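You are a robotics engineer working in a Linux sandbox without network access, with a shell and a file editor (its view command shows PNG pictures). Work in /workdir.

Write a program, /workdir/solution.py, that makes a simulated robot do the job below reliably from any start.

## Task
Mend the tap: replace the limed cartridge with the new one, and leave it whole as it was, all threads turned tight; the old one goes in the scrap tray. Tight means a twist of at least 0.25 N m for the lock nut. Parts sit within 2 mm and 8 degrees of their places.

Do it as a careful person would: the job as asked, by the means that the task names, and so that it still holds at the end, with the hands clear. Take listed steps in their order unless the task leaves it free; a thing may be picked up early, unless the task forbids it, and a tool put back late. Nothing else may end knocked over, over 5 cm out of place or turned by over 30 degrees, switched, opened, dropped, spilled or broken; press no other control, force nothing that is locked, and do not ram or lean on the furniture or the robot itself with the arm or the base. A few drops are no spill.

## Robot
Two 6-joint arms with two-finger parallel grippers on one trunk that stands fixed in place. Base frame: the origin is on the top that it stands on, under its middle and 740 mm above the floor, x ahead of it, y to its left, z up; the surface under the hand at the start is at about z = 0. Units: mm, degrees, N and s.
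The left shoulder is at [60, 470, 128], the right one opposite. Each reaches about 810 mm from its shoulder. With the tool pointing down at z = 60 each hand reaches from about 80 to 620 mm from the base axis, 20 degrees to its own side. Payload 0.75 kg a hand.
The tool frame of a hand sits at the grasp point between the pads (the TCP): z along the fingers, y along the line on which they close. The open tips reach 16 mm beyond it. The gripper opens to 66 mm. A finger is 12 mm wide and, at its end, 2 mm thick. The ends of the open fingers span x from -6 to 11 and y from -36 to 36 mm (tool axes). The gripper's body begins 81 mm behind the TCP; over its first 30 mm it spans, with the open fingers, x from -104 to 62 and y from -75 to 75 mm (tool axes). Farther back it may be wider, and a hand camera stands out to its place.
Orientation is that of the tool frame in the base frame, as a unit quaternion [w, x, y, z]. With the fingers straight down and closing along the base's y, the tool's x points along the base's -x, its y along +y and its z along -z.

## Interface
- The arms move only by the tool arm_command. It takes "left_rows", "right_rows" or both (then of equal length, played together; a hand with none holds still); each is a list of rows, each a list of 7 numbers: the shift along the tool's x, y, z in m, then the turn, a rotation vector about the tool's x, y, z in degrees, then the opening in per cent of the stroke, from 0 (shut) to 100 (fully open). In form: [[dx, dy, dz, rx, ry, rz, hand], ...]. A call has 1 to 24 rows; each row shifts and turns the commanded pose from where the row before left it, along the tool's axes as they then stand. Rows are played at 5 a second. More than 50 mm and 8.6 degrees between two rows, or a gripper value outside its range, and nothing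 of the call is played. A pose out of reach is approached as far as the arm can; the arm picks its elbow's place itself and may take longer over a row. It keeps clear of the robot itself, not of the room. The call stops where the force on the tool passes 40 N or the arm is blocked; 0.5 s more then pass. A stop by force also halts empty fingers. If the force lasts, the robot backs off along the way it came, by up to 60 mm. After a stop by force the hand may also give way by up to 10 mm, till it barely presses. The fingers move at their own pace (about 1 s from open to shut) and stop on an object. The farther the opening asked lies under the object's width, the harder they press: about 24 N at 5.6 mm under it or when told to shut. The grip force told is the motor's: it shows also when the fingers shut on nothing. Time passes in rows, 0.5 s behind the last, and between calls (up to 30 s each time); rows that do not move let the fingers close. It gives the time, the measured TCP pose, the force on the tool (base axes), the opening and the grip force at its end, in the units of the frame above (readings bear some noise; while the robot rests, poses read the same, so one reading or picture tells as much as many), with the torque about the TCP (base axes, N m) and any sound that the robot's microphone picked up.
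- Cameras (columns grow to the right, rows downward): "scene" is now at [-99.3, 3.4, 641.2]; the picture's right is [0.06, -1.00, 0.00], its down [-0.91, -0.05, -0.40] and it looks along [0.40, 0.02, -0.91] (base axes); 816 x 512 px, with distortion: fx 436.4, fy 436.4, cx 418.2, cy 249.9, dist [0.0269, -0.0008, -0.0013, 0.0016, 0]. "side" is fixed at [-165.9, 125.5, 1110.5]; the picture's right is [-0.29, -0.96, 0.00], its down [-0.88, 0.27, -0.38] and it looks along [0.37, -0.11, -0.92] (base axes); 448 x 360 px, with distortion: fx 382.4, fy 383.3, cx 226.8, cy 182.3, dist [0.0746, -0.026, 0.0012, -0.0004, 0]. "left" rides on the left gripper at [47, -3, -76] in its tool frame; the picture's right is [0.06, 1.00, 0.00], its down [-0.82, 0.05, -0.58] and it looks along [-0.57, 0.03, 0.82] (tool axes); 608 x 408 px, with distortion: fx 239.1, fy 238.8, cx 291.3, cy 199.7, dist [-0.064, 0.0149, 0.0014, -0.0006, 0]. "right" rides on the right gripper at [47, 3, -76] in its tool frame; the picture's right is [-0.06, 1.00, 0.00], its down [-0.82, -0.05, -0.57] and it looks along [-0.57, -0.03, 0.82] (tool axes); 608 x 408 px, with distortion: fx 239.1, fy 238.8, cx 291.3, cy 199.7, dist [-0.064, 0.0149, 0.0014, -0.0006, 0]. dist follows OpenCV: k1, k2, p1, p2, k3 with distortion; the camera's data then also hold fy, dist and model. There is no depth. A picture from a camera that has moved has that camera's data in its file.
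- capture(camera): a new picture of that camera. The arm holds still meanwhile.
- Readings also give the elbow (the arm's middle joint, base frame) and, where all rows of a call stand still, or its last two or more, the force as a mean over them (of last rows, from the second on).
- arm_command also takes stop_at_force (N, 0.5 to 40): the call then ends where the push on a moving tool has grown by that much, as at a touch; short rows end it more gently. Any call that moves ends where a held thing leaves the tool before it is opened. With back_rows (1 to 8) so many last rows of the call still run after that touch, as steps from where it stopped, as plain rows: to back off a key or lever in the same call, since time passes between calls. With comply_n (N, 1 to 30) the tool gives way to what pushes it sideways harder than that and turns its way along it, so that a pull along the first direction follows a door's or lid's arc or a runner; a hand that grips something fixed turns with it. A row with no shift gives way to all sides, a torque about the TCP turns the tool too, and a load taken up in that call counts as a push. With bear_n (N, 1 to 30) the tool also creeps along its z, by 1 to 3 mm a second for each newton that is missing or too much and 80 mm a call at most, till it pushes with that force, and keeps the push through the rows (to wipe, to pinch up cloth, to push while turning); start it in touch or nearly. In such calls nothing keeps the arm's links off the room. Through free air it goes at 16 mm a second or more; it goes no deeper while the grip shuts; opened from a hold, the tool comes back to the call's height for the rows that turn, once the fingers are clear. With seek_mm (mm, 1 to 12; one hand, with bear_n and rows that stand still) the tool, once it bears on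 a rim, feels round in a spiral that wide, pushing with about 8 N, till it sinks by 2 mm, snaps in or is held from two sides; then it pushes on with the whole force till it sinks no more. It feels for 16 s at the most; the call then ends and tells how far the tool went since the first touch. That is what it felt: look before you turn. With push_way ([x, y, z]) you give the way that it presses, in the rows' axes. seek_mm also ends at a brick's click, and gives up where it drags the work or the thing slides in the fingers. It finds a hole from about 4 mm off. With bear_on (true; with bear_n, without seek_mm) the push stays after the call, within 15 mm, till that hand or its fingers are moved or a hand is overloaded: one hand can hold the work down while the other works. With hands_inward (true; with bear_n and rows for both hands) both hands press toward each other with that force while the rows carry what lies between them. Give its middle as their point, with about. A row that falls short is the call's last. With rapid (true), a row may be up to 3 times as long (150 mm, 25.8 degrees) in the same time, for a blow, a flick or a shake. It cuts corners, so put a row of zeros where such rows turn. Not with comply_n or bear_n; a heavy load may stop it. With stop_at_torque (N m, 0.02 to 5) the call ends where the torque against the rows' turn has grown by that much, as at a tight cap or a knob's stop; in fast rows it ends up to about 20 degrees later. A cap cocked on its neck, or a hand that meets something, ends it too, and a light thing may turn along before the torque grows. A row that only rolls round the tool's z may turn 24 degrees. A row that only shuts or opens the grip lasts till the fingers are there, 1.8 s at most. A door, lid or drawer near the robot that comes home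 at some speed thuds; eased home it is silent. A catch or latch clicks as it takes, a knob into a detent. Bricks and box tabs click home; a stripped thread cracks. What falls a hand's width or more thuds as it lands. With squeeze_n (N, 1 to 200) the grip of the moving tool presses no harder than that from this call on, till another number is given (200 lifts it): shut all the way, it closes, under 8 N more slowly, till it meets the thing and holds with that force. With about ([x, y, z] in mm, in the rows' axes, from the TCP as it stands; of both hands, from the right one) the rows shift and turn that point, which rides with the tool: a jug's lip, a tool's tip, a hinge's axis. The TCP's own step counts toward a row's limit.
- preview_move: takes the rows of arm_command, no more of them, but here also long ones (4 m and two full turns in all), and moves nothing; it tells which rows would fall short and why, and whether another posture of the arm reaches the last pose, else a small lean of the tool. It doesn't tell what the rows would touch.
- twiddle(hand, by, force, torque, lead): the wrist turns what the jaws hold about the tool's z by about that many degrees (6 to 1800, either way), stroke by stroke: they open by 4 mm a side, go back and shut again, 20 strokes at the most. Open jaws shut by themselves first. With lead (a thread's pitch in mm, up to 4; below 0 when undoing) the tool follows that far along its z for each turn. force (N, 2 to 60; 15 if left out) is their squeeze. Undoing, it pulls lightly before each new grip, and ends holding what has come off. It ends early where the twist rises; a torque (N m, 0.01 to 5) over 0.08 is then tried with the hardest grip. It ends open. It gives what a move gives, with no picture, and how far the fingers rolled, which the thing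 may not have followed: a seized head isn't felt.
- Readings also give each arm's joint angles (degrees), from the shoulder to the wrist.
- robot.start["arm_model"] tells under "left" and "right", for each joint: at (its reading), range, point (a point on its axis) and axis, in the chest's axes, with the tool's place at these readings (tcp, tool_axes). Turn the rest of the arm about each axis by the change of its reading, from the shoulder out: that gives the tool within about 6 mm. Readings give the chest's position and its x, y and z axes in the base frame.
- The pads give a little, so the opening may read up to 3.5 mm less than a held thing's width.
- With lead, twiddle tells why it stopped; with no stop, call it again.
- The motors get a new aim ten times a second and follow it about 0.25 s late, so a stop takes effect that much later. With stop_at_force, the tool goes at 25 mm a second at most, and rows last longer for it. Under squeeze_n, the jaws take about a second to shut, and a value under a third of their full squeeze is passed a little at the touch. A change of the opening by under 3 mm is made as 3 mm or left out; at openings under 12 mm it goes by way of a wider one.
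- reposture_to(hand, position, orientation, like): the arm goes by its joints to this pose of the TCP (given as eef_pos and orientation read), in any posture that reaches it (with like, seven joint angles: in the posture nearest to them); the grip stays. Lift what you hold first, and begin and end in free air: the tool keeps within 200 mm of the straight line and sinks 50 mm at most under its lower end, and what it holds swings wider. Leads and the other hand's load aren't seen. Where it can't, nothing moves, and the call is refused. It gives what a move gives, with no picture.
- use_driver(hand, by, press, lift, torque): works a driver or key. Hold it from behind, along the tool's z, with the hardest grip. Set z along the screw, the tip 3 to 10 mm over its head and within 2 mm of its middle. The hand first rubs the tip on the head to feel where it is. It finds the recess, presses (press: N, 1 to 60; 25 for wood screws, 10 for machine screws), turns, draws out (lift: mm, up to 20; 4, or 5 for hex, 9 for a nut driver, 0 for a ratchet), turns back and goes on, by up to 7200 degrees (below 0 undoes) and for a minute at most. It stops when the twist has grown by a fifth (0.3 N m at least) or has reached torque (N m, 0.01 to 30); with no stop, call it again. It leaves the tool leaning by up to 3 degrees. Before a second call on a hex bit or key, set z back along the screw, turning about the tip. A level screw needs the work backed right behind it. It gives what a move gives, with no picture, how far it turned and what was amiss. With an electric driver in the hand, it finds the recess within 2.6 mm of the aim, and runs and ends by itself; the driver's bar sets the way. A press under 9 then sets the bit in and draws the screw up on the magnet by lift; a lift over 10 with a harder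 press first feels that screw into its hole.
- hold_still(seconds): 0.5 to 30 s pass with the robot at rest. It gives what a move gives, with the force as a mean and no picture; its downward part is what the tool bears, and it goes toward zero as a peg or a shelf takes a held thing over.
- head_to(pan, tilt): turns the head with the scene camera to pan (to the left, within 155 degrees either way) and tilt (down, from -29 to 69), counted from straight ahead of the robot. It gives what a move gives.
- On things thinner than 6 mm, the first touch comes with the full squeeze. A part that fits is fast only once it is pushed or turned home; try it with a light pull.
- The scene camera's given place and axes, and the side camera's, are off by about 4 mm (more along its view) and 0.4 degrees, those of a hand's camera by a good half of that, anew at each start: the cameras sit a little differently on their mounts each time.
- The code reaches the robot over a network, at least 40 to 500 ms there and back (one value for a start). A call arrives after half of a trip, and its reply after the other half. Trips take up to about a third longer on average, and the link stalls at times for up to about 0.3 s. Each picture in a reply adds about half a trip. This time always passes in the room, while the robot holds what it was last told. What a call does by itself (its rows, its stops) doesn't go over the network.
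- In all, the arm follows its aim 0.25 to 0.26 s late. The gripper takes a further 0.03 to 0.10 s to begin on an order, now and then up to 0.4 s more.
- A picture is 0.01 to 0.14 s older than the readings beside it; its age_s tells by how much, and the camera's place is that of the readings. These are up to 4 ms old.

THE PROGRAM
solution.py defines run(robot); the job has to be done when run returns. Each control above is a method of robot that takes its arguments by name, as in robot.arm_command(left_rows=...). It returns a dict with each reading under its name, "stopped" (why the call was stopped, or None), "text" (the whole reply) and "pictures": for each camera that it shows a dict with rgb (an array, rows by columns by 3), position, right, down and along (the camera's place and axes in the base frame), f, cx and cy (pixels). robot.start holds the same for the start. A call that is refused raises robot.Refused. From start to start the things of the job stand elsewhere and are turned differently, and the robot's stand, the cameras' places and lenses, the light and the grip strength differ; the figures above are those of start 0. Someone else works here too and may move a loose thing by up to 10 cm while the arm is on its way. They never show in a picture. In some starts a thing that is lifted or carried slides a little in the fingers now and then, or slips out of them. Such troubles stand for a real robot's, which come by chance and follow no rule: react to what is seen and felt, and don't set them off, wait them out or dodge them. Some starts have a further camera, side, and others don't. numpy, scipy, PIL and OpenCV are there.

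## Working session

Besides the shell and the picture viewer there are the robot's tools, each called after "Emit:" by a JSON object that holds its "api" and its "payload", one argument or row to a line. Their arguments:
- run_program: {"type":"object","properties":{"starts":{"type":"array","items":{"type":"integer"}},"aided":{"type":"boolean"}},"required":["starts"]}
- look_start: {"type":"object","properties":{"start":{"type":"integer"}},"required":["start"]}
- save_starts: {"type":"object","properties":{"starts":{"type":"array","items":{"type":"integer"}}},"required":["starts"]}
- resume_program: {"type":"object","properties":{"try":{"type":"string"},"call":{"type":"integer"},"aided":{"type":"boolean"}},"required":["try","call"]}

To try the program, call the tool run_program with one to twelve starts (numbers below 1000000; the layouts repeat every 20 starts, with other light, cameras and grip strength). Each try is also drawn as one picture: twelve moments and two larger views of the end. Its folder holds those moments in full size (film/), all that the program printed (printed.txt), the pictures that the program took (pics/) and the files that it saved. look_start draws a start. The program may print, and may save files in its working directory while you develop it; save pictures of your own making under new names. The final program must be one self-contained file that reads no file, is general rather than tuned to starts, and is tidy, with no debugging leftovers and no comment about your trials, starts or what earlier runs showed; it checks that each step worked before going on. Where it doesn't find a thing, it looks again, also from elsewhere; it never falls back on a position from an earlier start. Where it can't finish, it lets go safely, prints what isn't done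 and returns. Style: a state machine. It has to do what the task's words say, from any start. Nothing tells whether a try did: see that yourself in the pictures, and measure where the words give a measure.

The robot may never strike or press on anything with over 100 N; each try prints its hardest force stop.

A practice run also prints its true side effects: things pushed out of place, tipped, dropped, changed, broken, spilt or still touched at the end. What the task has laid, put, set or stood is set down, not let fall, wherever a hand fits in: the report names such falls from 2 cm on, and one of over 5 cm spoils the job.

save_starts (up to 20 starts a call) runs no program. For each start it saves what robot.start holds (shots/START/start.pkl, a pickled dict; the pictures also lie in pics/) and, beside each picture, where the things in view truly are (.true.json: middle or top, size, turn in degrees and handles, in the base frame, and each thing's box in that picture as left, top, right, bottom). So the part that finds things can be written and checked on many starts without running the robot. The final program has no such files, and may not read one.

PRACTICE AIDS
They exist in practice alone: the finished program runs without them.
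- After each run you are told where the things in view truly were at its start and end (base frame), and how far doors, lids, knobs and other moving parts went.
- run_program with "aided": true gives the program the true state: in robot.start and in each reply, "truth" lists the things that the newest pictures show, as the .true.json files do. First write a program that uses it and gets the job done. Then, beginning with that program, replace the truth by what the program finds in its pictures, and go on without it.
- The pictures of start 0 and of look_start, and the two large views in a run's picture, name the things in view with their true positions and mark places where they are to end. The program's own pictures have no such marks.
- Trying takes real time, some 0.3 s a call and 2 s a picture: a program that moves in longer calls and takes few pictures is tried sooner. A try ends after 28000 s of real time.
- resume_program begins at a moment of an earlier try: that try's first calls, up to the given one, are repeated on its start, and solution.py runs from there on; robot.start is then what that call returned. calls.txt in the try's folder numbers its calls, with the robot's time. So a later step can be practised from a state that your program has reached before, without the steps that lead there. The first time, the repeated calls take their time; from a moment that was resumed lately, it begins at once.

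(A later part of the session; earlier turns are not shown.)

View /workdir/v/a.png

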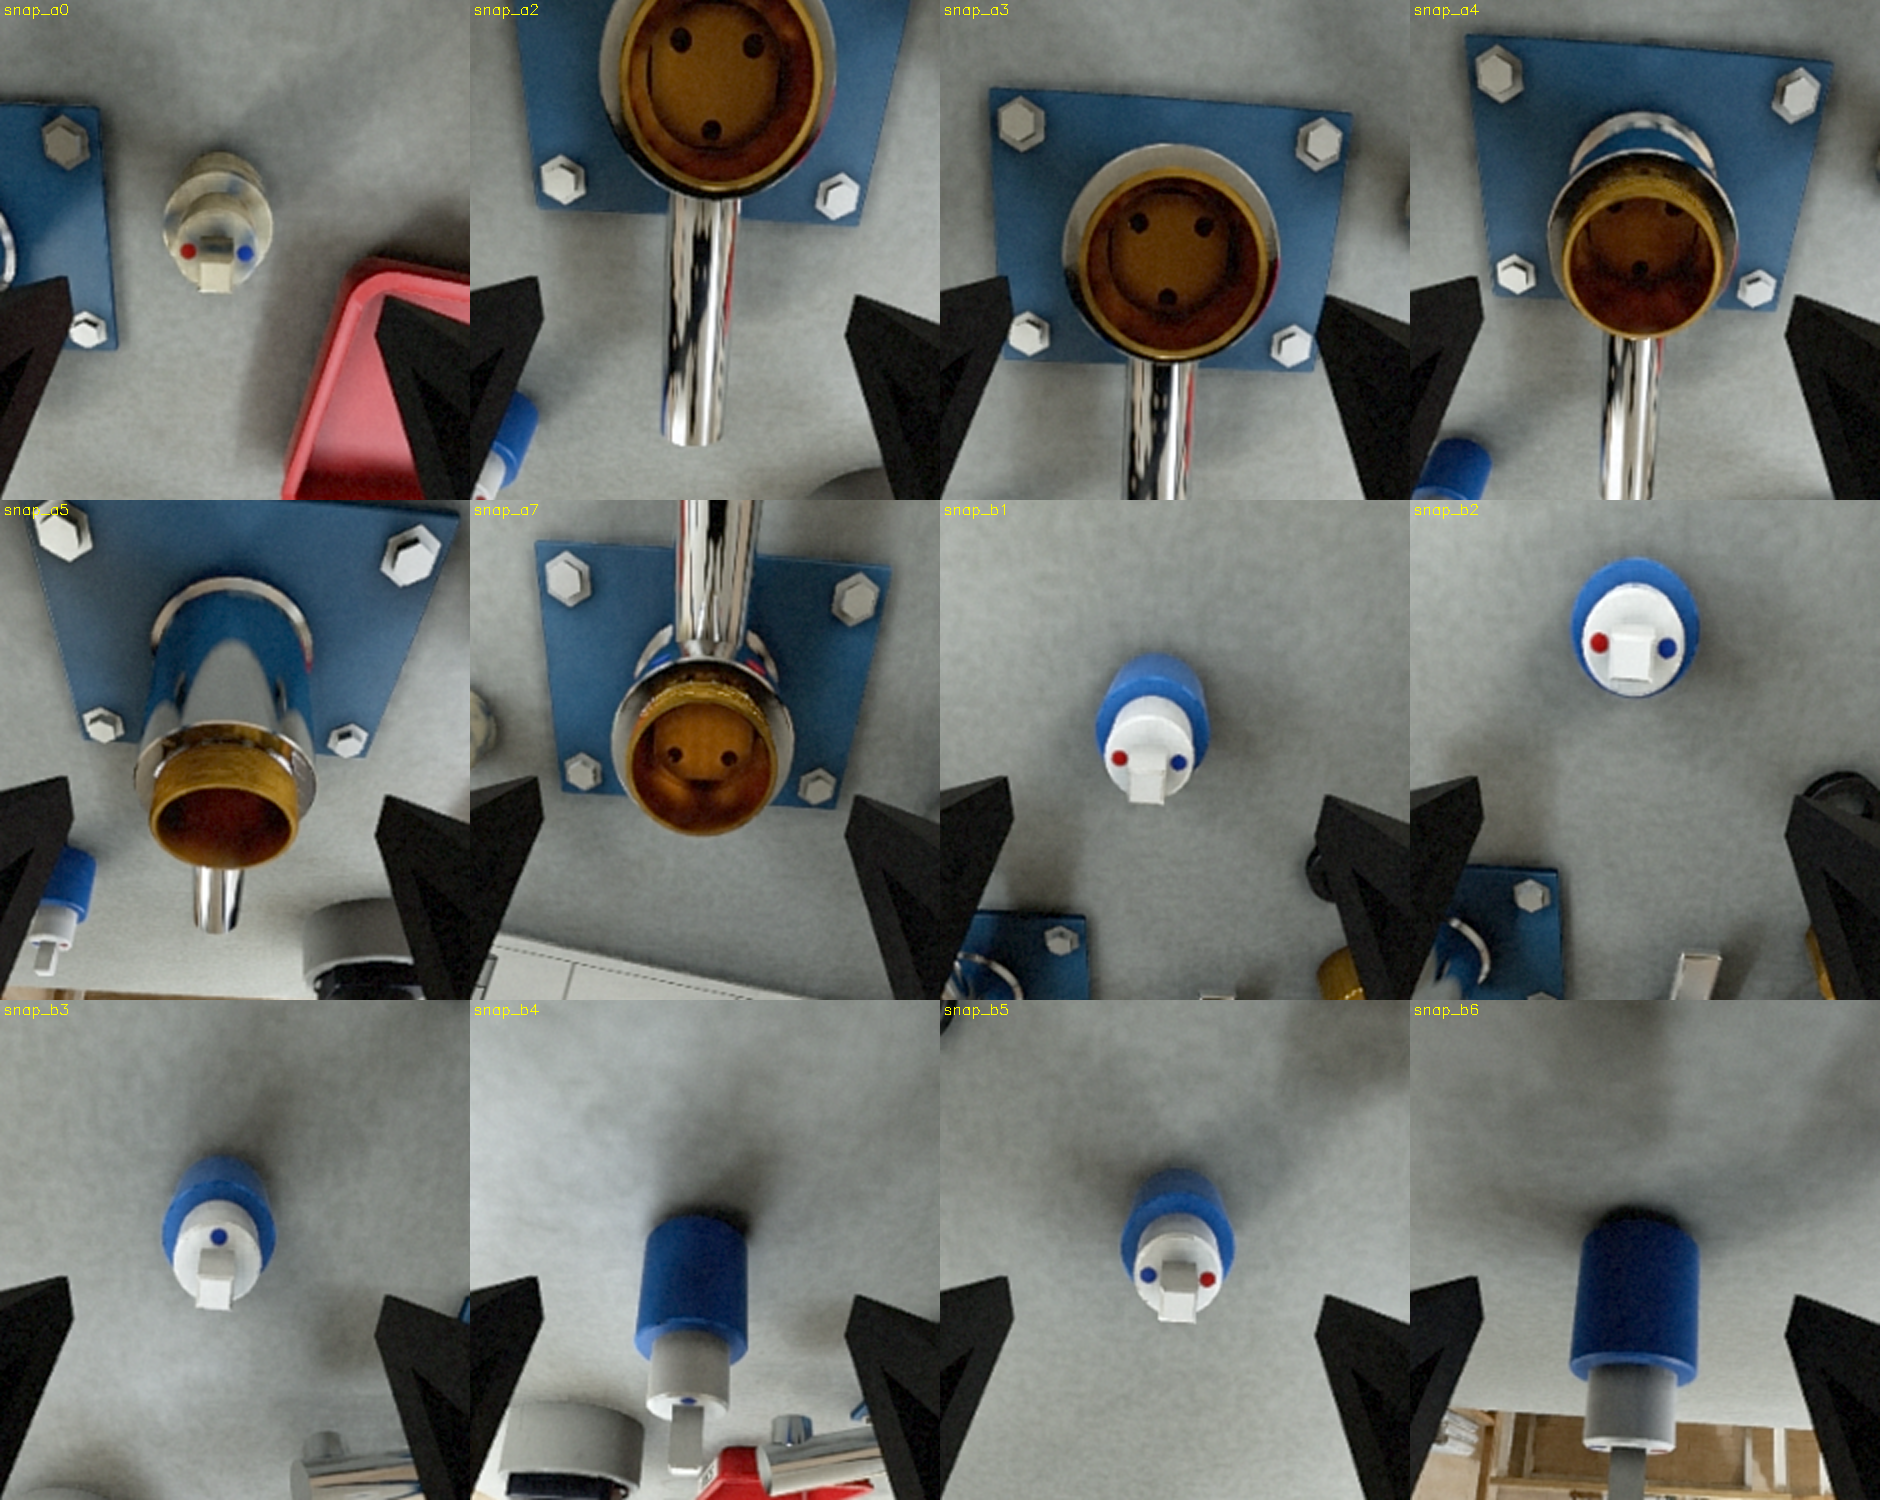

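```bash
cd /workdir && ls && cat src/a_geom.py src/b_view.py
```

```text
__pycache__
dev.py
lib0.py
meas.pkl
meas2.pkl
mont.py
pics
plot.py
runs
shots
solution.py
src
start0
t1.py
t2.py
t3.py
t4.py
t5.py
t6.py
t7.py
t8.py
t9.py
v
vis.py
import math

import cv2
import numpy as np
from scipy.ndimage import gaussian_filter1d, map_coordinates
from scipy.optimize import least_squares
from scipy.spatial.transform import Rotation

# ---------------------------------------------------------------- geometry (mm, degrees)

UP = np.array([0.0, 0.0, 1.0])
inv = np.linalg.inv
norm = np.linalg.norm


def rot(vector):
    """Rotation matrix of a rotation vector."""
    return cv2.Rodrigues(np.radians(np.asarray(vector, float)))[0]


def rotvec(matrix):
    return Rotation.from_matrix(matrix).as_rotvec(degrees=True)


def frame(position=(0, 0, 0), axes=None):
    pose = np.eye(4)
    pose[:3, 3] = position
    if axes is not None:
        pose[:3, :3] = axes
    return pose


def nudge(six):
    """The pose of a shift and a rotation vector."""
    return frame(six[:3], rot(six[3:6]))


def apply(pose, points):
    return np.asarray(points, float) @ pose[:3, :3].T + pose[:3, 3]


def squared_up(matrix):
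    u, _, v = np.linalg.svd(matrix)
    return u @ v


def wrap(angle):
    return (angle + 180.0) % 360.0 - 180.0


def heading(vector):
    return math.degrees(math.atan2(vector[1], vector[0]))


def unit(angle):
    return np.array([math.cos(math.radians(angle)), math.sin(math.radians(angle)), 0.0])


def pointing_down(position, yaw, lean=0.0):
    """Tool pose with the fingers down; at yaw 0 the hand camera is on the robot's side."""
    return frame(position, rot([0, 0, yaw]) @ np.diag([-1.0, 1.0, -1.0]) @ rot([0, lean, 0]))


def yaw_of(pose):
    return wrap(heading(pose[:3, 1]) - 90.0)


def shifted(pose, by):
    return frame(by) @ pose


def at_height(pose, z):
    return shifted(pose, [0, 0, z - pose[2, 3]])


def circle(radius, z, count=48):
    angle = np.linspace(0, 2 * np.pi, count, endpoint=False)
    return np.c_[radius * np.cos(angle), radius * np.sin(angle), np.full(count, float(z))]


class Kinematics:
    """The six joints of one arm, from the robot's arm model."""

    def __init__(self, model, chest):
        self.used = [i for i, axis in enumerate(model["axis"]) if any(axis)]
        self.at = np.array(model["at"])[self.used]
        self.limits = np.array(model["range"])[self.used]
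        self.points = np.array(model["point"])[self.used] + chest
        axes = np.array(model["axis"])[self.used]
        self.axes = axes / norm(axes, axis=1)[:, None]
        self.tool = frame(np.array(model["tcp"]) + chest, squared_up(np.array(model["tool_axes"]).T))
        self.shoulder = self.points[1]
        self.stretch = norm(self.points[2] - self.shoulder) + norm(self.points[4] - self.points[2])
        self.hand_length = norm(self.tool[:3, 3] - self.points[4])

    def chain(self, q):
        """The tool's pose, and each joint's place and axis."""
        pose, points, axes = np.eye(4), [], []
        for point, axis, angle in zip(self.points, self.axes, q - self.at):
            points.append(apply(pose, point))
            axes.append(pose[:3, :3] @ axis)
            turn = rot(axis * angle)
            pose = pose @ frame(point - turn @ point, turn)
        return pose @ self.tool, np.array(points), np.array(axes)

    def pose(self, q):
        return self.chain(q)[0]

    def linear(self, q, goal):
        """The Jacobian at q and what is left to the goal."""
        pose, points, axes = self.chain(q)
        jacobian = np.vstack([np.radians(np.cross(axes, pose[:3, 3] - points)).T, axes.T])
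        return jacobian, np.r_[goal[:3, 3] - pose[:3, 3], rotvec(goal[:3, :3] @ pose[:3, :3].T)]

    def solve(self, goal, q):
        """Joint angles near q that reach the goal, or None."""
        for _ in range(40):
            jacobian, left = self.linear(q, goal)
            if norm(left) < 0.005:
                inside = np.all(q > self.limits[:, 0] + 1) and np.all(q < self.limits[:, 1] - 1)
                return q if inside else None
            step = np.linalg.solve(jacobian.T @ jacobian + 1e-4 * np.eye(6), jacobian.T @ left)
            q = q + step * min(1.0, 20.0 / np.abs(step).max())
        return None


# ---------------------------------------------------------------- pictures


class View:
    """A picture with its lens and the camera's pose."""

    def __init__(self, picture, pose=None):
        self.lens = np.array([[picture["f"], 0, picture["cx"]],
                              [0, picture.get("fy", picture["f"]), picture["cy"]], [0, 0, 1.0]])
        self.dist = np.asarray(picture.get("dist", np.zeros(5)), float)
        told = squared_up(np.c_[picture["right"], picture["down"], picture["along"]])
        self.pose = frame(picture["position"], told) if pose is None else pose
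        rgb = np.asarray(picture["rgb"], np.float32)
        self.height, self.width = rgb.shape[:2]
        self.rgb = rgb / self._cast(rgb)
        self.red, self.green, self.blue = (np.ascontiguousarray(self.rgb[..., i]) for i in range(3))
        self.grey = self.rgb.mean(2)
        self.blueness = (self.blue - self.red) / (self.blue + self.red + 20)

    @staticmethod
    def _cast(rgb):
        """The colour of the grey table, scaled to a mean of one."""
        pixels = rgb[::4, ::4].reshape(-1, 3)
        level = pixels.mean(1, keepdims=True)
        tints = (pixels / (level + 1))[(level[:, 0] > 45) & (level[:, 0] < 235)]
        cast = np.ones(3, np.float32)
        for width in (0.3, 0.15, 0.08):
            near = tints[np.abs(tints - cast).max(1) < width]
            if len(near) > 200:
                cast = np.median(near, 0)
        return cast / cast.mean()

    def project(self, points, pose=None):
        pose = self.pose if pose is None else pose
        local = (np.asarray(points, float) - pose[:3, 3]) @ pose[:3, :3]
        depth = np.maximum(local[..., 2], 1.0)
        x, y = np.clip(local[..., 0] / depth, -3, 3), np.clip(local[..., 1] / depth, -3, 3)
        k1, k2, p1, p2, k3 = self.dist
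        r = x * x + y * y
        scale = 1 + r * (k1 + r * (k2 + r * k3))
        u = x * scale + 2 * p1 * x * y + p2 * (r + 2 * x * x)
        v = y * scale + p1 * (r + 2 * y * y) + 2 * p2 * x * y
        return np.stack([self.lens[0, 0] * u + self.lens[0, 2], self.lens[1, 1] * v + self.lens[1, 2]], -1)

    def rays(self, pixels):
        flat = cv2.undistortPointsIter(np.asarray(pixels, float).reshape(-1, 1, 2), self.lens, self.dist,
                                       None, None, (3, 30, 1e-8))[:, 0]
        rays = np.c_[flat, np.ones(len(flat))] @ self.pose[:3, :3].T
        return rays / norm(rays, axis=1)[:, None]

    def on_level(self, pixels, z):
        """Where the pixels' rays meet the level z."""
        rays, eye = self.rays(pixels), self.pose[:3, 3]
        return eye + rays * ((z - eye[2]) / np.minimum(rays[:, 2], -1e-3))[:, None]

    def inside(self, pixels, margin=4):
        u, v = pixels[..., 0], pixels[..., 1]
        return (u > margin) & (v > margin) & (u < self.width - 1 - margin) & (v < self.height - 1 - margin)


def sample(image, pixels):
    return map_coordinates(image, [pixels[..., 1], pixels[..., 0]], order=1, mode="nearest")


def blurred(image, sigma):
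    return cv2.GaussianBlur(np.asarray(image, np.float32), (0, 0), sigma)


PLATE_HALF = (50.0, 65.0)
PLATE_TOP = 5.0


def plate_outline(eye, count=30):
    """Points on the plate's outline as seen from the eye, with outward normals (tap's frame)."""
    points, normals = [], []
    for axis, side in ((0, 1), (0, -1), (1, 1), (1, -1)):
        edge, normal = np.zeros((count, 3)), np.zeros((count, 3))
        edge[:, axis] = side * PLATE_HALF[axis]
        edge[:, 1 - axis] = np.linspace(-1, 1, count) * (PLATE_HALF[1 - axis] - 4)
        edge[:, 2] = 0.0 if side * eye[axis] > PLATE_HALF[axis] else PLATE_TOP
        normal[:, axis] = side
        points.append(edge)
        normals.append(normal)
    return np.vstack(points), np.vstack(normals)


def plate_edges(view, camera, reach):
    """Look across the expected outline for the step from blue to table: (points, pixels, normals)."""
    points, normals = plate_outline(camera[:3, 3])
    start = view.project(points, camera)
    along = view.project(points + np.cross(normals, UP), camera) - start
    across = np.c_[along[:, 1], -along[:, 0]] / (norm(along, axis=1)[:, None] + 1e-9)
    across *= np.sign(((view.project(points + normals, camera) - start) * across).sum(1))[:, None]
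    steps = np.arange(-reach - 4, reach + 4.01, 0.25)
    line = start[:, None] + steps[None, :, None] * across[:, None]
    rise = gaussian_filter1d(np.sqrt(sample(view.red, line) + 10), 3, axis=1, order=1)
    blue = gaussian_filter1d(sample(view.blueness, line), 2, axis=1)
    score = rise * (np.roll(blue, 10, 1) > 0.15) * (np.roll(blue, -10, 1) < 0.1)
    score[:, :16] = score[:, -16:] = 0
    row, k = np.arange(len(start)), score.argmax(1).clip(16, len(steps) - 17)
    before, peak, after = rise[row, k - 1], rise[row, k], rise[row, k + 1]
    offset = steps[k] + 0.25 * (before - after) / (2 * (before - 2 * peak + after) - 1e-9)
    pixels = start + offset[:, None] * across
    good = (score[row, k] > 0.04) & (peak >= before) & (peak >= after) & view.inside(pixels)
    return points[good], pixels[good], across[good]


def edge_errors(view, camera, edges):
    points, pixels, across = edges
    return ((view.project(points, camera) - pixels) * across).sum(1)


def track_plate(view, camera, search):
    """The plate's edges, found within `search` pixels of where the camera (tap's frame) expects them."""
    points, normals = plate_outline(camera[:3, 3])
    blue = blurred(view.blueness > 0.15, 1.5)
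    inner, outer = view.project(points - 4 * normals, camera), view.project(points + 4 * normals, camera)
    span = np.arange(-search, search + 1, 2.0)
    shifts = np.stack(np.meshgrid(span, span), -1).reshape(-1, 1, 2)
    best = shifts[(sample(blue, inner + shifts) - sample(blue, outer + shifts)).sum(1).argmax(), 0]
    centre = view.project([0.0, 0.0, 0.0], camera)
    seen = View.on_level(_Placed(view, camera), centre + best, 0.0)[0]
    camera = shifted(camera, -seen)
    change = np.zeros(6)
    for reach in (8, 4, 2):
        edges = plate_edges(view, nudge(change) @ camera, reach)
        if len(edges[0]) < 15:
            return None
        change = least_squares(lambda x: np.r_[edge_errors(view, nudge(x) @ camera, edges), x[:3] / 10, x[3:] / 3],
                               change, loss="cauchy", f_scale=0.5).x
    camera = nudge(change) @ camera
    good = np.abs(edge_errors(view, camera, edges)) < 0.8
    return (tuple(part[good] for part in edges), camera) if good.sum() >= 25 else None


def _Placed(view, camera):
    import copy
    v = copy.copy(view); v.pose = camera
    return v
```

```bash
cd /workdir && cat src/c_hand.py dev.py && cat solution.py && cat mont.py
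```

```text
# ---------------------------------------------------------------- one arm

STROKE = 66.0
FRICTION_PLAY = np.array([0.32, 0.50, 0.40, 0.06, 0.06, 0.28])   # command lead that a joint needs to move
JOINT_GIVE = np.array([0.72, 0.72, 0.72, 1.4, 1.4, 4.0])        # degrees for each N m
CAMERA_MOUNT = {"left": nudge([47.0, -2.7, -75.65, -28.1, -26.48, 83.59]),
                "right": nudge([47.0, 2.75, -75.1, -26.93, -28.55, 90.2])}


class Trouble(Exception):
    """A step that did not work."""


class Hand:
    """An arm that is told true poses: it makes up for joint offsets and friction."""

    def __init__(self, robot, side):
        self.robot, self.side = robot, side
        self.arm = Kinematics(robot.start["arm_model"][side], np.array(robot.start["chest position"]))
        self.offsets = np.zeros(6)
        self.mount = CAMERA_MOUNT[side]
        self.read(robot.start)
        self.lead = np.zeros(6)
        self.opening = min(STROKE, self.width + 0.5)

    def read(self, reply):
        def value(name):
            return np.array(reply[f"{self.side}_{name}"], float)

        self.reply = reply
        w, x, y, z = value("orientation")
        told = frame(value("eef_pos"), Rotation.from_quat([x, y, z, w]).as_matrix())
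        angles = value("joint angles")[self.arm.used]
        jacobian, left = self.arm.linear(angles, told)
        weight = np.array([8.0, 8, 8, 20, 20, 20])
        self.q = angles + np.linalg.lstsq(np.vstack([jacobian * weight[:, None], 25 * np.eye(6)]),
                                          np.r_[left * weight, np.zeros(6)], rcond=None)[0]
        self.force, self.moment = value("force"), value("moment")
        self.width, self.squeeze = float(value("gripper_width")), float(value("grip_force"))

    @property
    def pose(self):
        return self.arm.pose(self.q + self.offsets)

    @property
    def position(self):
        return self.pose[:3, 3]

    def felt_lead(self):
        """How far each joint's command lies ahead of the joint, from the motors' torque."""
        _, points, axes = self.arm.chain(self.q)
        torque = (axes * (np.cross((points[4] - points) / 1000, self.force) + self.moment)).sum(1)
        return -JOINT_GIVE * torque

    def look(self):
        view = View(self.robot.capture(camera=self.side)["pictures"][self.side], self.pose @ self.mount)
        view.q = self.q
        return view

    def joints_for(self, goal):
        """Joint readings for a true pose, with the wrist's roll in its range; None if out of reach."""
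        q = self.q + self.offsets
        swing = wrap(heading(goal[:3, 3] - self.arm.shoulder) - heading(self.position - self.arm.shoulder))
        turn = wrap(yaw_of(goal) - yaw_of(self.pose))
        q[0] += swing * np.sign(self.arm.axes[0, 2])
        q[5] = wrap(q[5] + (turn - swing) * np.sign(self.arm.axes[5, 2]))
        q = self.arm.solve(goal, q)
        return None if q is None or q[2] < 14 else q - self.offsets

    def path(self, goals, step):
        """Joint readings along straight lines through the goals."""
        q, pose, path = self.q, self.pose, []
        for goal in goals:
            end = self.joints_for(goal)
            if end is None:
                raise Trouble("a place is out of reach")
            shift = goal[:3, 3] - pose[:3, 3]
            count = max(1, math.ceil(norm(shift) / step), math.ceil(np.abs(end - q).max() / 6.0))
            for i in range(1, count + 1):
                between = q + (end - q) * i / count
                axes = self.arm.pose(between + self.offsets)[:3, :3]
                straight = self.arm.solve(frame(pose[:3, 3] + shift * i / count, axes), between + self.offsets)
                path.append(between if straight is None else straight - self.offsets)
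            q, pose = end, goal
        return path

    def commands(self, path, share=1.0):
        """The path with each joint's command led by its friction, in the way that it moves."""
        lead, mark, commands = self.lead.copy(), self.q.copy(), []
        for q in path:
            moves = np.abs(q - mark) > 0.04
            lead[moves] = (np.sign(q - mark) * FRICTION_PLAY * share)[moves]
            mark[moves] = q[moves]
            commands.append(q + lead)
        return commands

    def play(self, commands, rest=0, **options):
        """Play joint commands as rows. Returns why it stopped, if it did."""
        aim, rows, reached = self.q + self.lead, [], []
        for command in commands:
            parts = 1
            while True:
                poses = [self.arm.pose(aim + (command - aim) * i / parts) for i in range(parts + 1)]
                steps = [inv(a) @ b for a, b in zip(poses, poses[1:])]
                if all(norm(s[:3, 3]) < 49 and norm(rotvec(s[:3, :3])) < 8.5 for s in steps):
                    break
                parts += 1
            for i, s in enumerate(steps):
                rows.append([*(s[:3, 3] / 1000), *rotvec(s[:3, :3])])
                reached.append(aim + (command - aim) * (i + 1) / parts)
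            aim = command
        rows += [[0.0] * 6] * rest
        reached += [aim] * rest
        for first in range(0, len(rows), 24):
            stopped = self.send(rows[first:first + 24], **options)
            if stopped:
                return stopped
            if not options.keys() & {"bear_n", "comply_n"}:
                self.lead = reached[first:first + 24][-1] - self.q
        return None

    def send(self, rows, **options):
        rows = [[*map(float, row), float(100 * self.opening / STROKE)] for row in rows]
        self.read(self.robot.arm_command(**{f"{self.side}_rows": rows}, **options))
        self.lead = self.felt_lead()
        short = [name for name in self.reply if "out of reach" in name]
        return self.reply["stopped"] or (short[0] if short else None)

    def glide(self, *goals, step=30.0, rest=0, **options):
        """Go through the goals in free air."""
        self.lead = np.clip(self.lead, -FRICTION_PLAY, FRICTION_PLAY)
        stopped = self.play(self.commands(self.path(goals, step)), rest, **options)
        self.lead = np.clip(self.lead, -FRICTION_PLAY, FRICTION_PLAY)
        return stopped

    def miss(self, goal):
        """What is left to the goal: across, in height, and in degrees."""
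        _, left = self.arm.linear(self.q + self.offsets, goal)
        return norm(left[:2]), abs(left[2]), norm(left[3:])

    def settle(self, goal, across=0.5, height=1.5, degrees=0.5, tries=6):
        """Creep to the goal in small corrections."""
        for _ in range(tries):
            if np.all(np.array(self.miss(goal)) < (across, height, degrees)):
                return True
            self.glide(goal, rest=1)
        return bool(np.all(np.array(self.miss(goal)) < (across, height, degrees)))

    def grip(self, opening, squeeze=200, rest=2):
        self.opening = opening
        lead, q = self.lead + 0, self.q
        self.send([[0.0] * 6] * rest, squeeze_n=squeeze)
        self.lead = lead + q - self.q
"""development helpers: logging, checkpoints"""
import os,pickle,glob,numpy as np
for f in sorted(glob.glob('/workdir/src/*.py')): exec(compile(open(f).read(),f,'exec'))
np.set_printoptions(suppress=True,linewidth=220,precision=2)
_out=None
def log(*a):
    global _out
    if _out is None: _out=open('out.txt','w')
    print(*a,file=_out,flush=True)
class Spy:
    def __init__(s,r,n=0): s.r=r; s.n=n; s.start=r.start; s.Refused=r.Refused; s.views=[]; s.truth={}
    def __getattr__(s,k):
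        f=getattr(s.r,k)
        def g(**a):
            s.n+=1; r=f(**a)
            for t in r.get('truth') or []: s.truth[t['name']]=t
            return r
        return g
USUAL=('stopped','text','time','truth','pictures','chest position','chest axes','head pan, tilt','arm_model')
def show(h,tag='',org=(0,0,0)):
    T=h.pose; ex={k:v for k,v in h.reply.items() if k not in USUAL and not k.startswith(('left_','right_')) and 'joints allow' not in k}
    log(f"[{h.robot.n}] {tag} p={(T[:3,3]-org).round(1)} tilt={np.degrees(T[:2,2]).round(1)} yaw={yaw_of(T):.1f} F={h.force.round(0)} Mz={h.moment[2]} w={h.width} g={h.squeeze}",h.reply['stopped'] or '',ex or '')
def snap(h,tag):
    r=h.robot.capture(camera=h.side); pic=r['pictures'][h.side]
    v=View(pic,h.pose@h.mount); v.q=h.q
    pickle.dump(dict(pic=pic,pose=v.pose,tool=h.pose,q=h.q,width=h.width,truth=r.get('truth')),open(f'snap_{tag}.pkl','wb')); cv2.imwrite(f'snap_{tag}.png',pic['rgb'][:,:,::-1])
    return v
def save(name,spy,**st):
    hs=[v for v in st.values() if isinstance(v,Hand)]
    for h in hs: h.robot=None
    pickle.dump((spy.n,st),open(f'ck_{name}.pkl','wb')); log('CHECKPOINT',name,'call',spy.n)
    for h in hs: h.robot=spy
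def load(path,robot):
    n,st=pickle.load(open(path,'rb')); spy=Spy(robot,n)
    for v in st.values():
        if isinstance(v,Hand): v.robot=spy
    return spy,st
def calibrate(h,obs,tap):
    base=CAMERA_MOUNT[h.side]
    def f(x):
        Ti=inv(frame([x[12],x[13],0],rot([0,0,x[14]])))
        return np.concatenate([edge_errors(v,Ti@h.arm.pose(v.q+x[:6])@base@nudge(x[6:12]),e) for v,e in obs]+[x[:6]/2,x[6:9]/2,x[9:12]/.25,(x[12:14]-tap[:2,3])/4,[x[14]/1]])
    s=least_squares(f,np.r_[h.offsets,np.zeros(6),tap[:2,3],0],loss='soft_l1',f_scale=.3); x=s.x
    h.offsets=x[:6]; h.mount=base@nudge(x[6:12]); log('calib',x,np.median(abs(s.fun)))
    return frame([x[12],x[13],0],rot([0,0,x[14]]))
def survey(h,tap):
    obs=[]
    for yaw,z,back,lean in ((0,200,0,0),(-45,185,50,-15),(-90,185,0,0),(-135,185,50,-15),(-180,185,0,0),(-180,215,-20,5)):
        G=pointing_down(tap[:3,3]+[0,0,z]-back*unit(yaw),yaw,lean)
        if h.joints_for(G) is None: log('skip',yaw); continue
        h.glide(G,rest=2); v=snap(h,f'cal{len(obs)}'); r=track_plate(v,inv(tap)@v.pose,30)
        log(yaw,h.miss(G),r and len(r[0][0]))
        if r: obs.append((v,r[0]))
    return calibrate(h,obs,tap)
def check(h,tap,tag):
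    v=snap(h,tag); C=inv(tap)@v.pose; r=track_plate(v,C,10)
    if r is None: log('   no plate'); return
    e=r[0]; s=least_squares(lambda x:edge_errors(v,nudge([x[0],x[1],x[2],0,0,x[3]])@C,e),np.zeros(4),loss='soft_l1',f_scale=.3)
    log('   plate says hand is off by',s.x,len(e[0]),np.median(abs(s.fun)).round(2))
def goto(h,G,o,tag,n=2,step=30):
    h.glide(G,step=step,rest=1); s=[np.round(h.miss(G),1)]
    for i in range(n):
        m=h.miss(G)
        if m[0]<.5 and m[1]<1.5 and m[2]<.6: break
        h.glide(G,rest=1); s.append(np.round(h.miss(G),1))
    show(h,tag+' '+' '.join(str(x) for x in s),o)
def truth(h,*names):
    for n,t in h.robot.truth.items():
        if any(k in n for k in names): log('      ',t)
def roll(h,by,step=8,**k):
    # by: clockwise from above positive (about tool z)
    n=int(np.ceil(abs(by)/step)); rows=[[0,0,0,0,0,by/n]]*n
    for i in range(0,n,24):
        s=h.send(rows[i:i+24],**k)
        if s: return s
import sys; sys.path.insert(0,'/workdir')
from dev import *
def run(robot):
    spy,st=load('/workdir/runs/010_start12/ck_cartup.pkl',robot); h,tap=st['h'],st['tap']; o=tap[:3,3]
    P=lambda x,y,z,yaw,lean=0: tap@pointing_down([x,y,z],yaw,lean)
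    h.glide(P(20,-110,172,-180),rest=1); goto(h,P(20,-110,70,-180),o,'low',n=1)
    h.glide(P(20,-110,50,-180),step=2,stop_at_force=4); show(h,'touch',o)
    h.grip(66,rest=4)
    h.glide(P(20,-110,110,-180),step=10,rest=1); snap(h,'a0'); truth(h,'lim')
    h.glide(P(20,-110,175,-180),P(0,0,160,-180),rest=2); check(h,tap,'a1')
    h.glide(P(-45,0,115,-180),rest=2); check(h,tap,'a2')
    h.glide(P(-15,0,105,-180,15),rest=2); check(h,tap,'a3')
    h.glide(P(0,0,125,-180),rest=2); check(h,tap,'a4')
    h.glide(P(30,0,115,-180,-25),rest=2); check(h,tap,'a5')
    h.glide(P(0,0,130,-90),rest=2); check(h,tap,'a6')
    h.glide(P(0,0,130,0),rest=2); check(h,tap,'a7')
    c=np.array([82,215,0])
    Q=lambda x,y,z,yaw,lean=0: pointing_down(c+[x,y,z],yaw,lean)
    h.glide(P(0,0,160,0),Q(0,0,160,0),rest=2); snap(h,'b0')
    h.glide(Q(0,0,110,0),rest=2); snap(h,'b1')
    h.glide(Q(30,0,110,0),rest=2); snap(h,'b2')
    h.glide(Q(0,0,110,-90),rest=2); snap(h,'b3')
    h.glide(Q(0,50,70,-90,-30),rest=2); snap(h,'b4')
    h.glide(Q(0,20,100,-90),Q(0,0,110,-180),rest=2); snap(h,'b5')
    h.glide(Q(40,0,50,-180,-40),rest=2); snap(h,'b6')
    h.glide(Q(20,0,100,-180),Q(0,0,110,0),rest=2); truth(h,'cartridge')
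    save('new',spy,h=h,tap=tap)
import sys,cv2,numpy as np,glob,os
# mont.py out cols scale [crop=x0,y0,x1,y1] [rot] files...
out,cols,sc=sys.argv[1],int(sys.argv[2]),float(sys.argv[3]); a=sys.argv[4:]
crop=None;rot=False;gam=1
while a and (a[0].startswith('crop=') or a[0]=='rot' or a[0].startswith('gam=')):
    if a[0]=='rot': rot=True
    elif a[0].startswith('gam='): gam=float(a[0][4:])
    else: crop=list(map(int,a[0][5:].split(',')))
    a=a[1:]
ims=[]
for f in a:
    im=cv2.imread(f)
    if crop: im=im[crop[1]:crop[3],crop[0]:crop[2]]
    if rot: im=im[::-1,::-1]
    if gam!=1: im=(255*(im/255.)**gam).astype(np.uint8)
    im=cv2.resize(im,None,fx=sc,fy=sc,interpolation=cv2.INTER_CUBIC if sc>1 else cv2.INTER_AREA)
    cv2.putText(im,os.path.basename(f)[:-4],(3,14),0,.5,(0,255,255),1)
    ims.append(im)
h=max(i.shape[0] for i in ims);w=max(i.shape[1] for i in ims)
ims=[cv2.copyMakeBorder(i,0,h-i.shape[0],0,w-i.shape[1],0) for i in ims]
while len(ims)%cols: ims.append(ims[0]*0)
cv2.imwrite(out,np.vstack([np.hstack(ims[i:i+cols]) for i in range(0,len(ims),cols)]))
```

```bash
cd /workdir && ls runs runs/011_start12 runs/010_start12 && cat runs/011_start12/out.txt && python mont.py v/m.png 3 1 runs/011_start12/snap_a[1-7].png runs/011_start12/snap_b[01].png
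```

```text
runs:
002_start12
003_start12
003_start16
003_start3
004_start12
005_start12
006_start12
006_start4
006_start6
007_start12
008_start12
009_start12
010_start12
011_start12

runs/010_start12:
calls.txt
ck_cart.pkl
ck_cartup.pkl
ck_ring.pkl
film
film.png
out.txt
pics
printed.txt
snap_a0.pkl
snap_a0.png
snap_a1.pkl
snap_a1.png
snap_a2.pkl
snap_a2.png
snap_a3.pkl
snap_a3.png
snap_a4.pkl
snap_a4.png
snap_a5.pkl
snap_a5.png
snap_a6.pkl
snap_a6.png
snap_a7.pkl
snap_a7.png
snap_a8.pkl
snap_a8.png
snap_a9.pkl
snap_a9.png
snap_b0.pkl
snap_b0.png
snap_b1.pkl
snap_b1.png
snap_b2.pkl
snap_b2.png
snap_b3.pkl
snap_b3.png
snap_b4.pkl
snap_b4.png
snap_b5.pkl
snap_b5.png
snap_b6.pkl
snap_b6.png
solution.py

runs/011_start12:
calls.txt
ck_new.pkl
film
film.png
out.txt
pics
printed.txt
snap_a0.pkl
snap_a0.png
snap_a1.pkl
snap_a1.png
snap_a2.pkl
snap_a2.png
snap_a3.pkl
snap_a3.png
snap_a4.pkl
snap_a4.png
snap_a5.pkl
snap_a5.png
snap_a6.pkl
snap_a6.png
snap_a7.pkl
snap_a7.png
snap_b0.pkl
snap_b0.png
snap_b1.pkl
snap_b1.png
snap_b2.pkl
snap_b2.png
snap_b3.pkl
snap_b3.png
snap_b4.pkl
snap_b4.png
snap_b5.pkl
snap_b5.png
snap_b6.pkl
snap_b6.png
solution.py
[236] low [3.6 3.  0.6] [1.3 2.1 0.4] p=[  19.8 -108.8   67.9] tilt=[-0.1  0.4] yaw=179.9 F=[ 2. -5. -0.] Mz=0.03 w=22.6 g=33.4  
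[237] touch p=[  19.5 -109.    56.5] tilt=[-0.  -0.1] yaw=179.9 F=[ 1. -2.  2.] Mz=0.01 w=22.6 g=32.8 stopped in row 8 (left hand): the force on the tool changed by as much as was asked; the commanded pose now lies on the row's line, as far along as the tool got {'stopped in row 8 (left hand)': "the force on the tool changed by as much as was asked; the commanded pose now lies on the row's line, as far along as the tool got"}
       {'name': 'limed cartridge', 'centre': [258.0, 11.0, 40.0], 'size': [35.0, 35.0, 80.0], 'yaw': -89.0, 'tilt': 0, 'foot_top_z': [0.0, 80.0]}
   plate says hand is off by [ 0.34 -0.86 -0.32 -0.01] 102 0.18
   plate says hand is off by [ 0.43  0.13 -0.86 -0.01] 68 0.2
   plate says hand is off by [ 1.4  -0.77 -0.18 -0.1 ] 95 0.23
   plate says hand is off by [ 0.66 -0.88 -0.41  0.09] 94 0.18
   plate says hand is off by [-0.39 -0.75  0.21  0.  ] 57 0.2
   plate says hand is off by [ 0.45 -0.92 -0.49  0.19] 72 0.19
   plate says hand is off by [-0.2  -0.64 -0.24  0.08] 90 0.24
       {'name': 'cartridge', 'centre': [82.0, 215.0, 40.0], 'size': [35.0, 35.0, 80.0], 'yaw': 89.0, 'tilt': 0, 'foot_top_z': [0.0, 80.0]}
       {'name': 'limed cartridge', 'centre': [258.0, 11.0, 40.0], 'size': [35.0, 35.0, 80.0], 'yaw': -89.0, 'tilt': 0, 'foot_top_z': [0.0, 80.0]}
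CHECKPOINT new call 270
```

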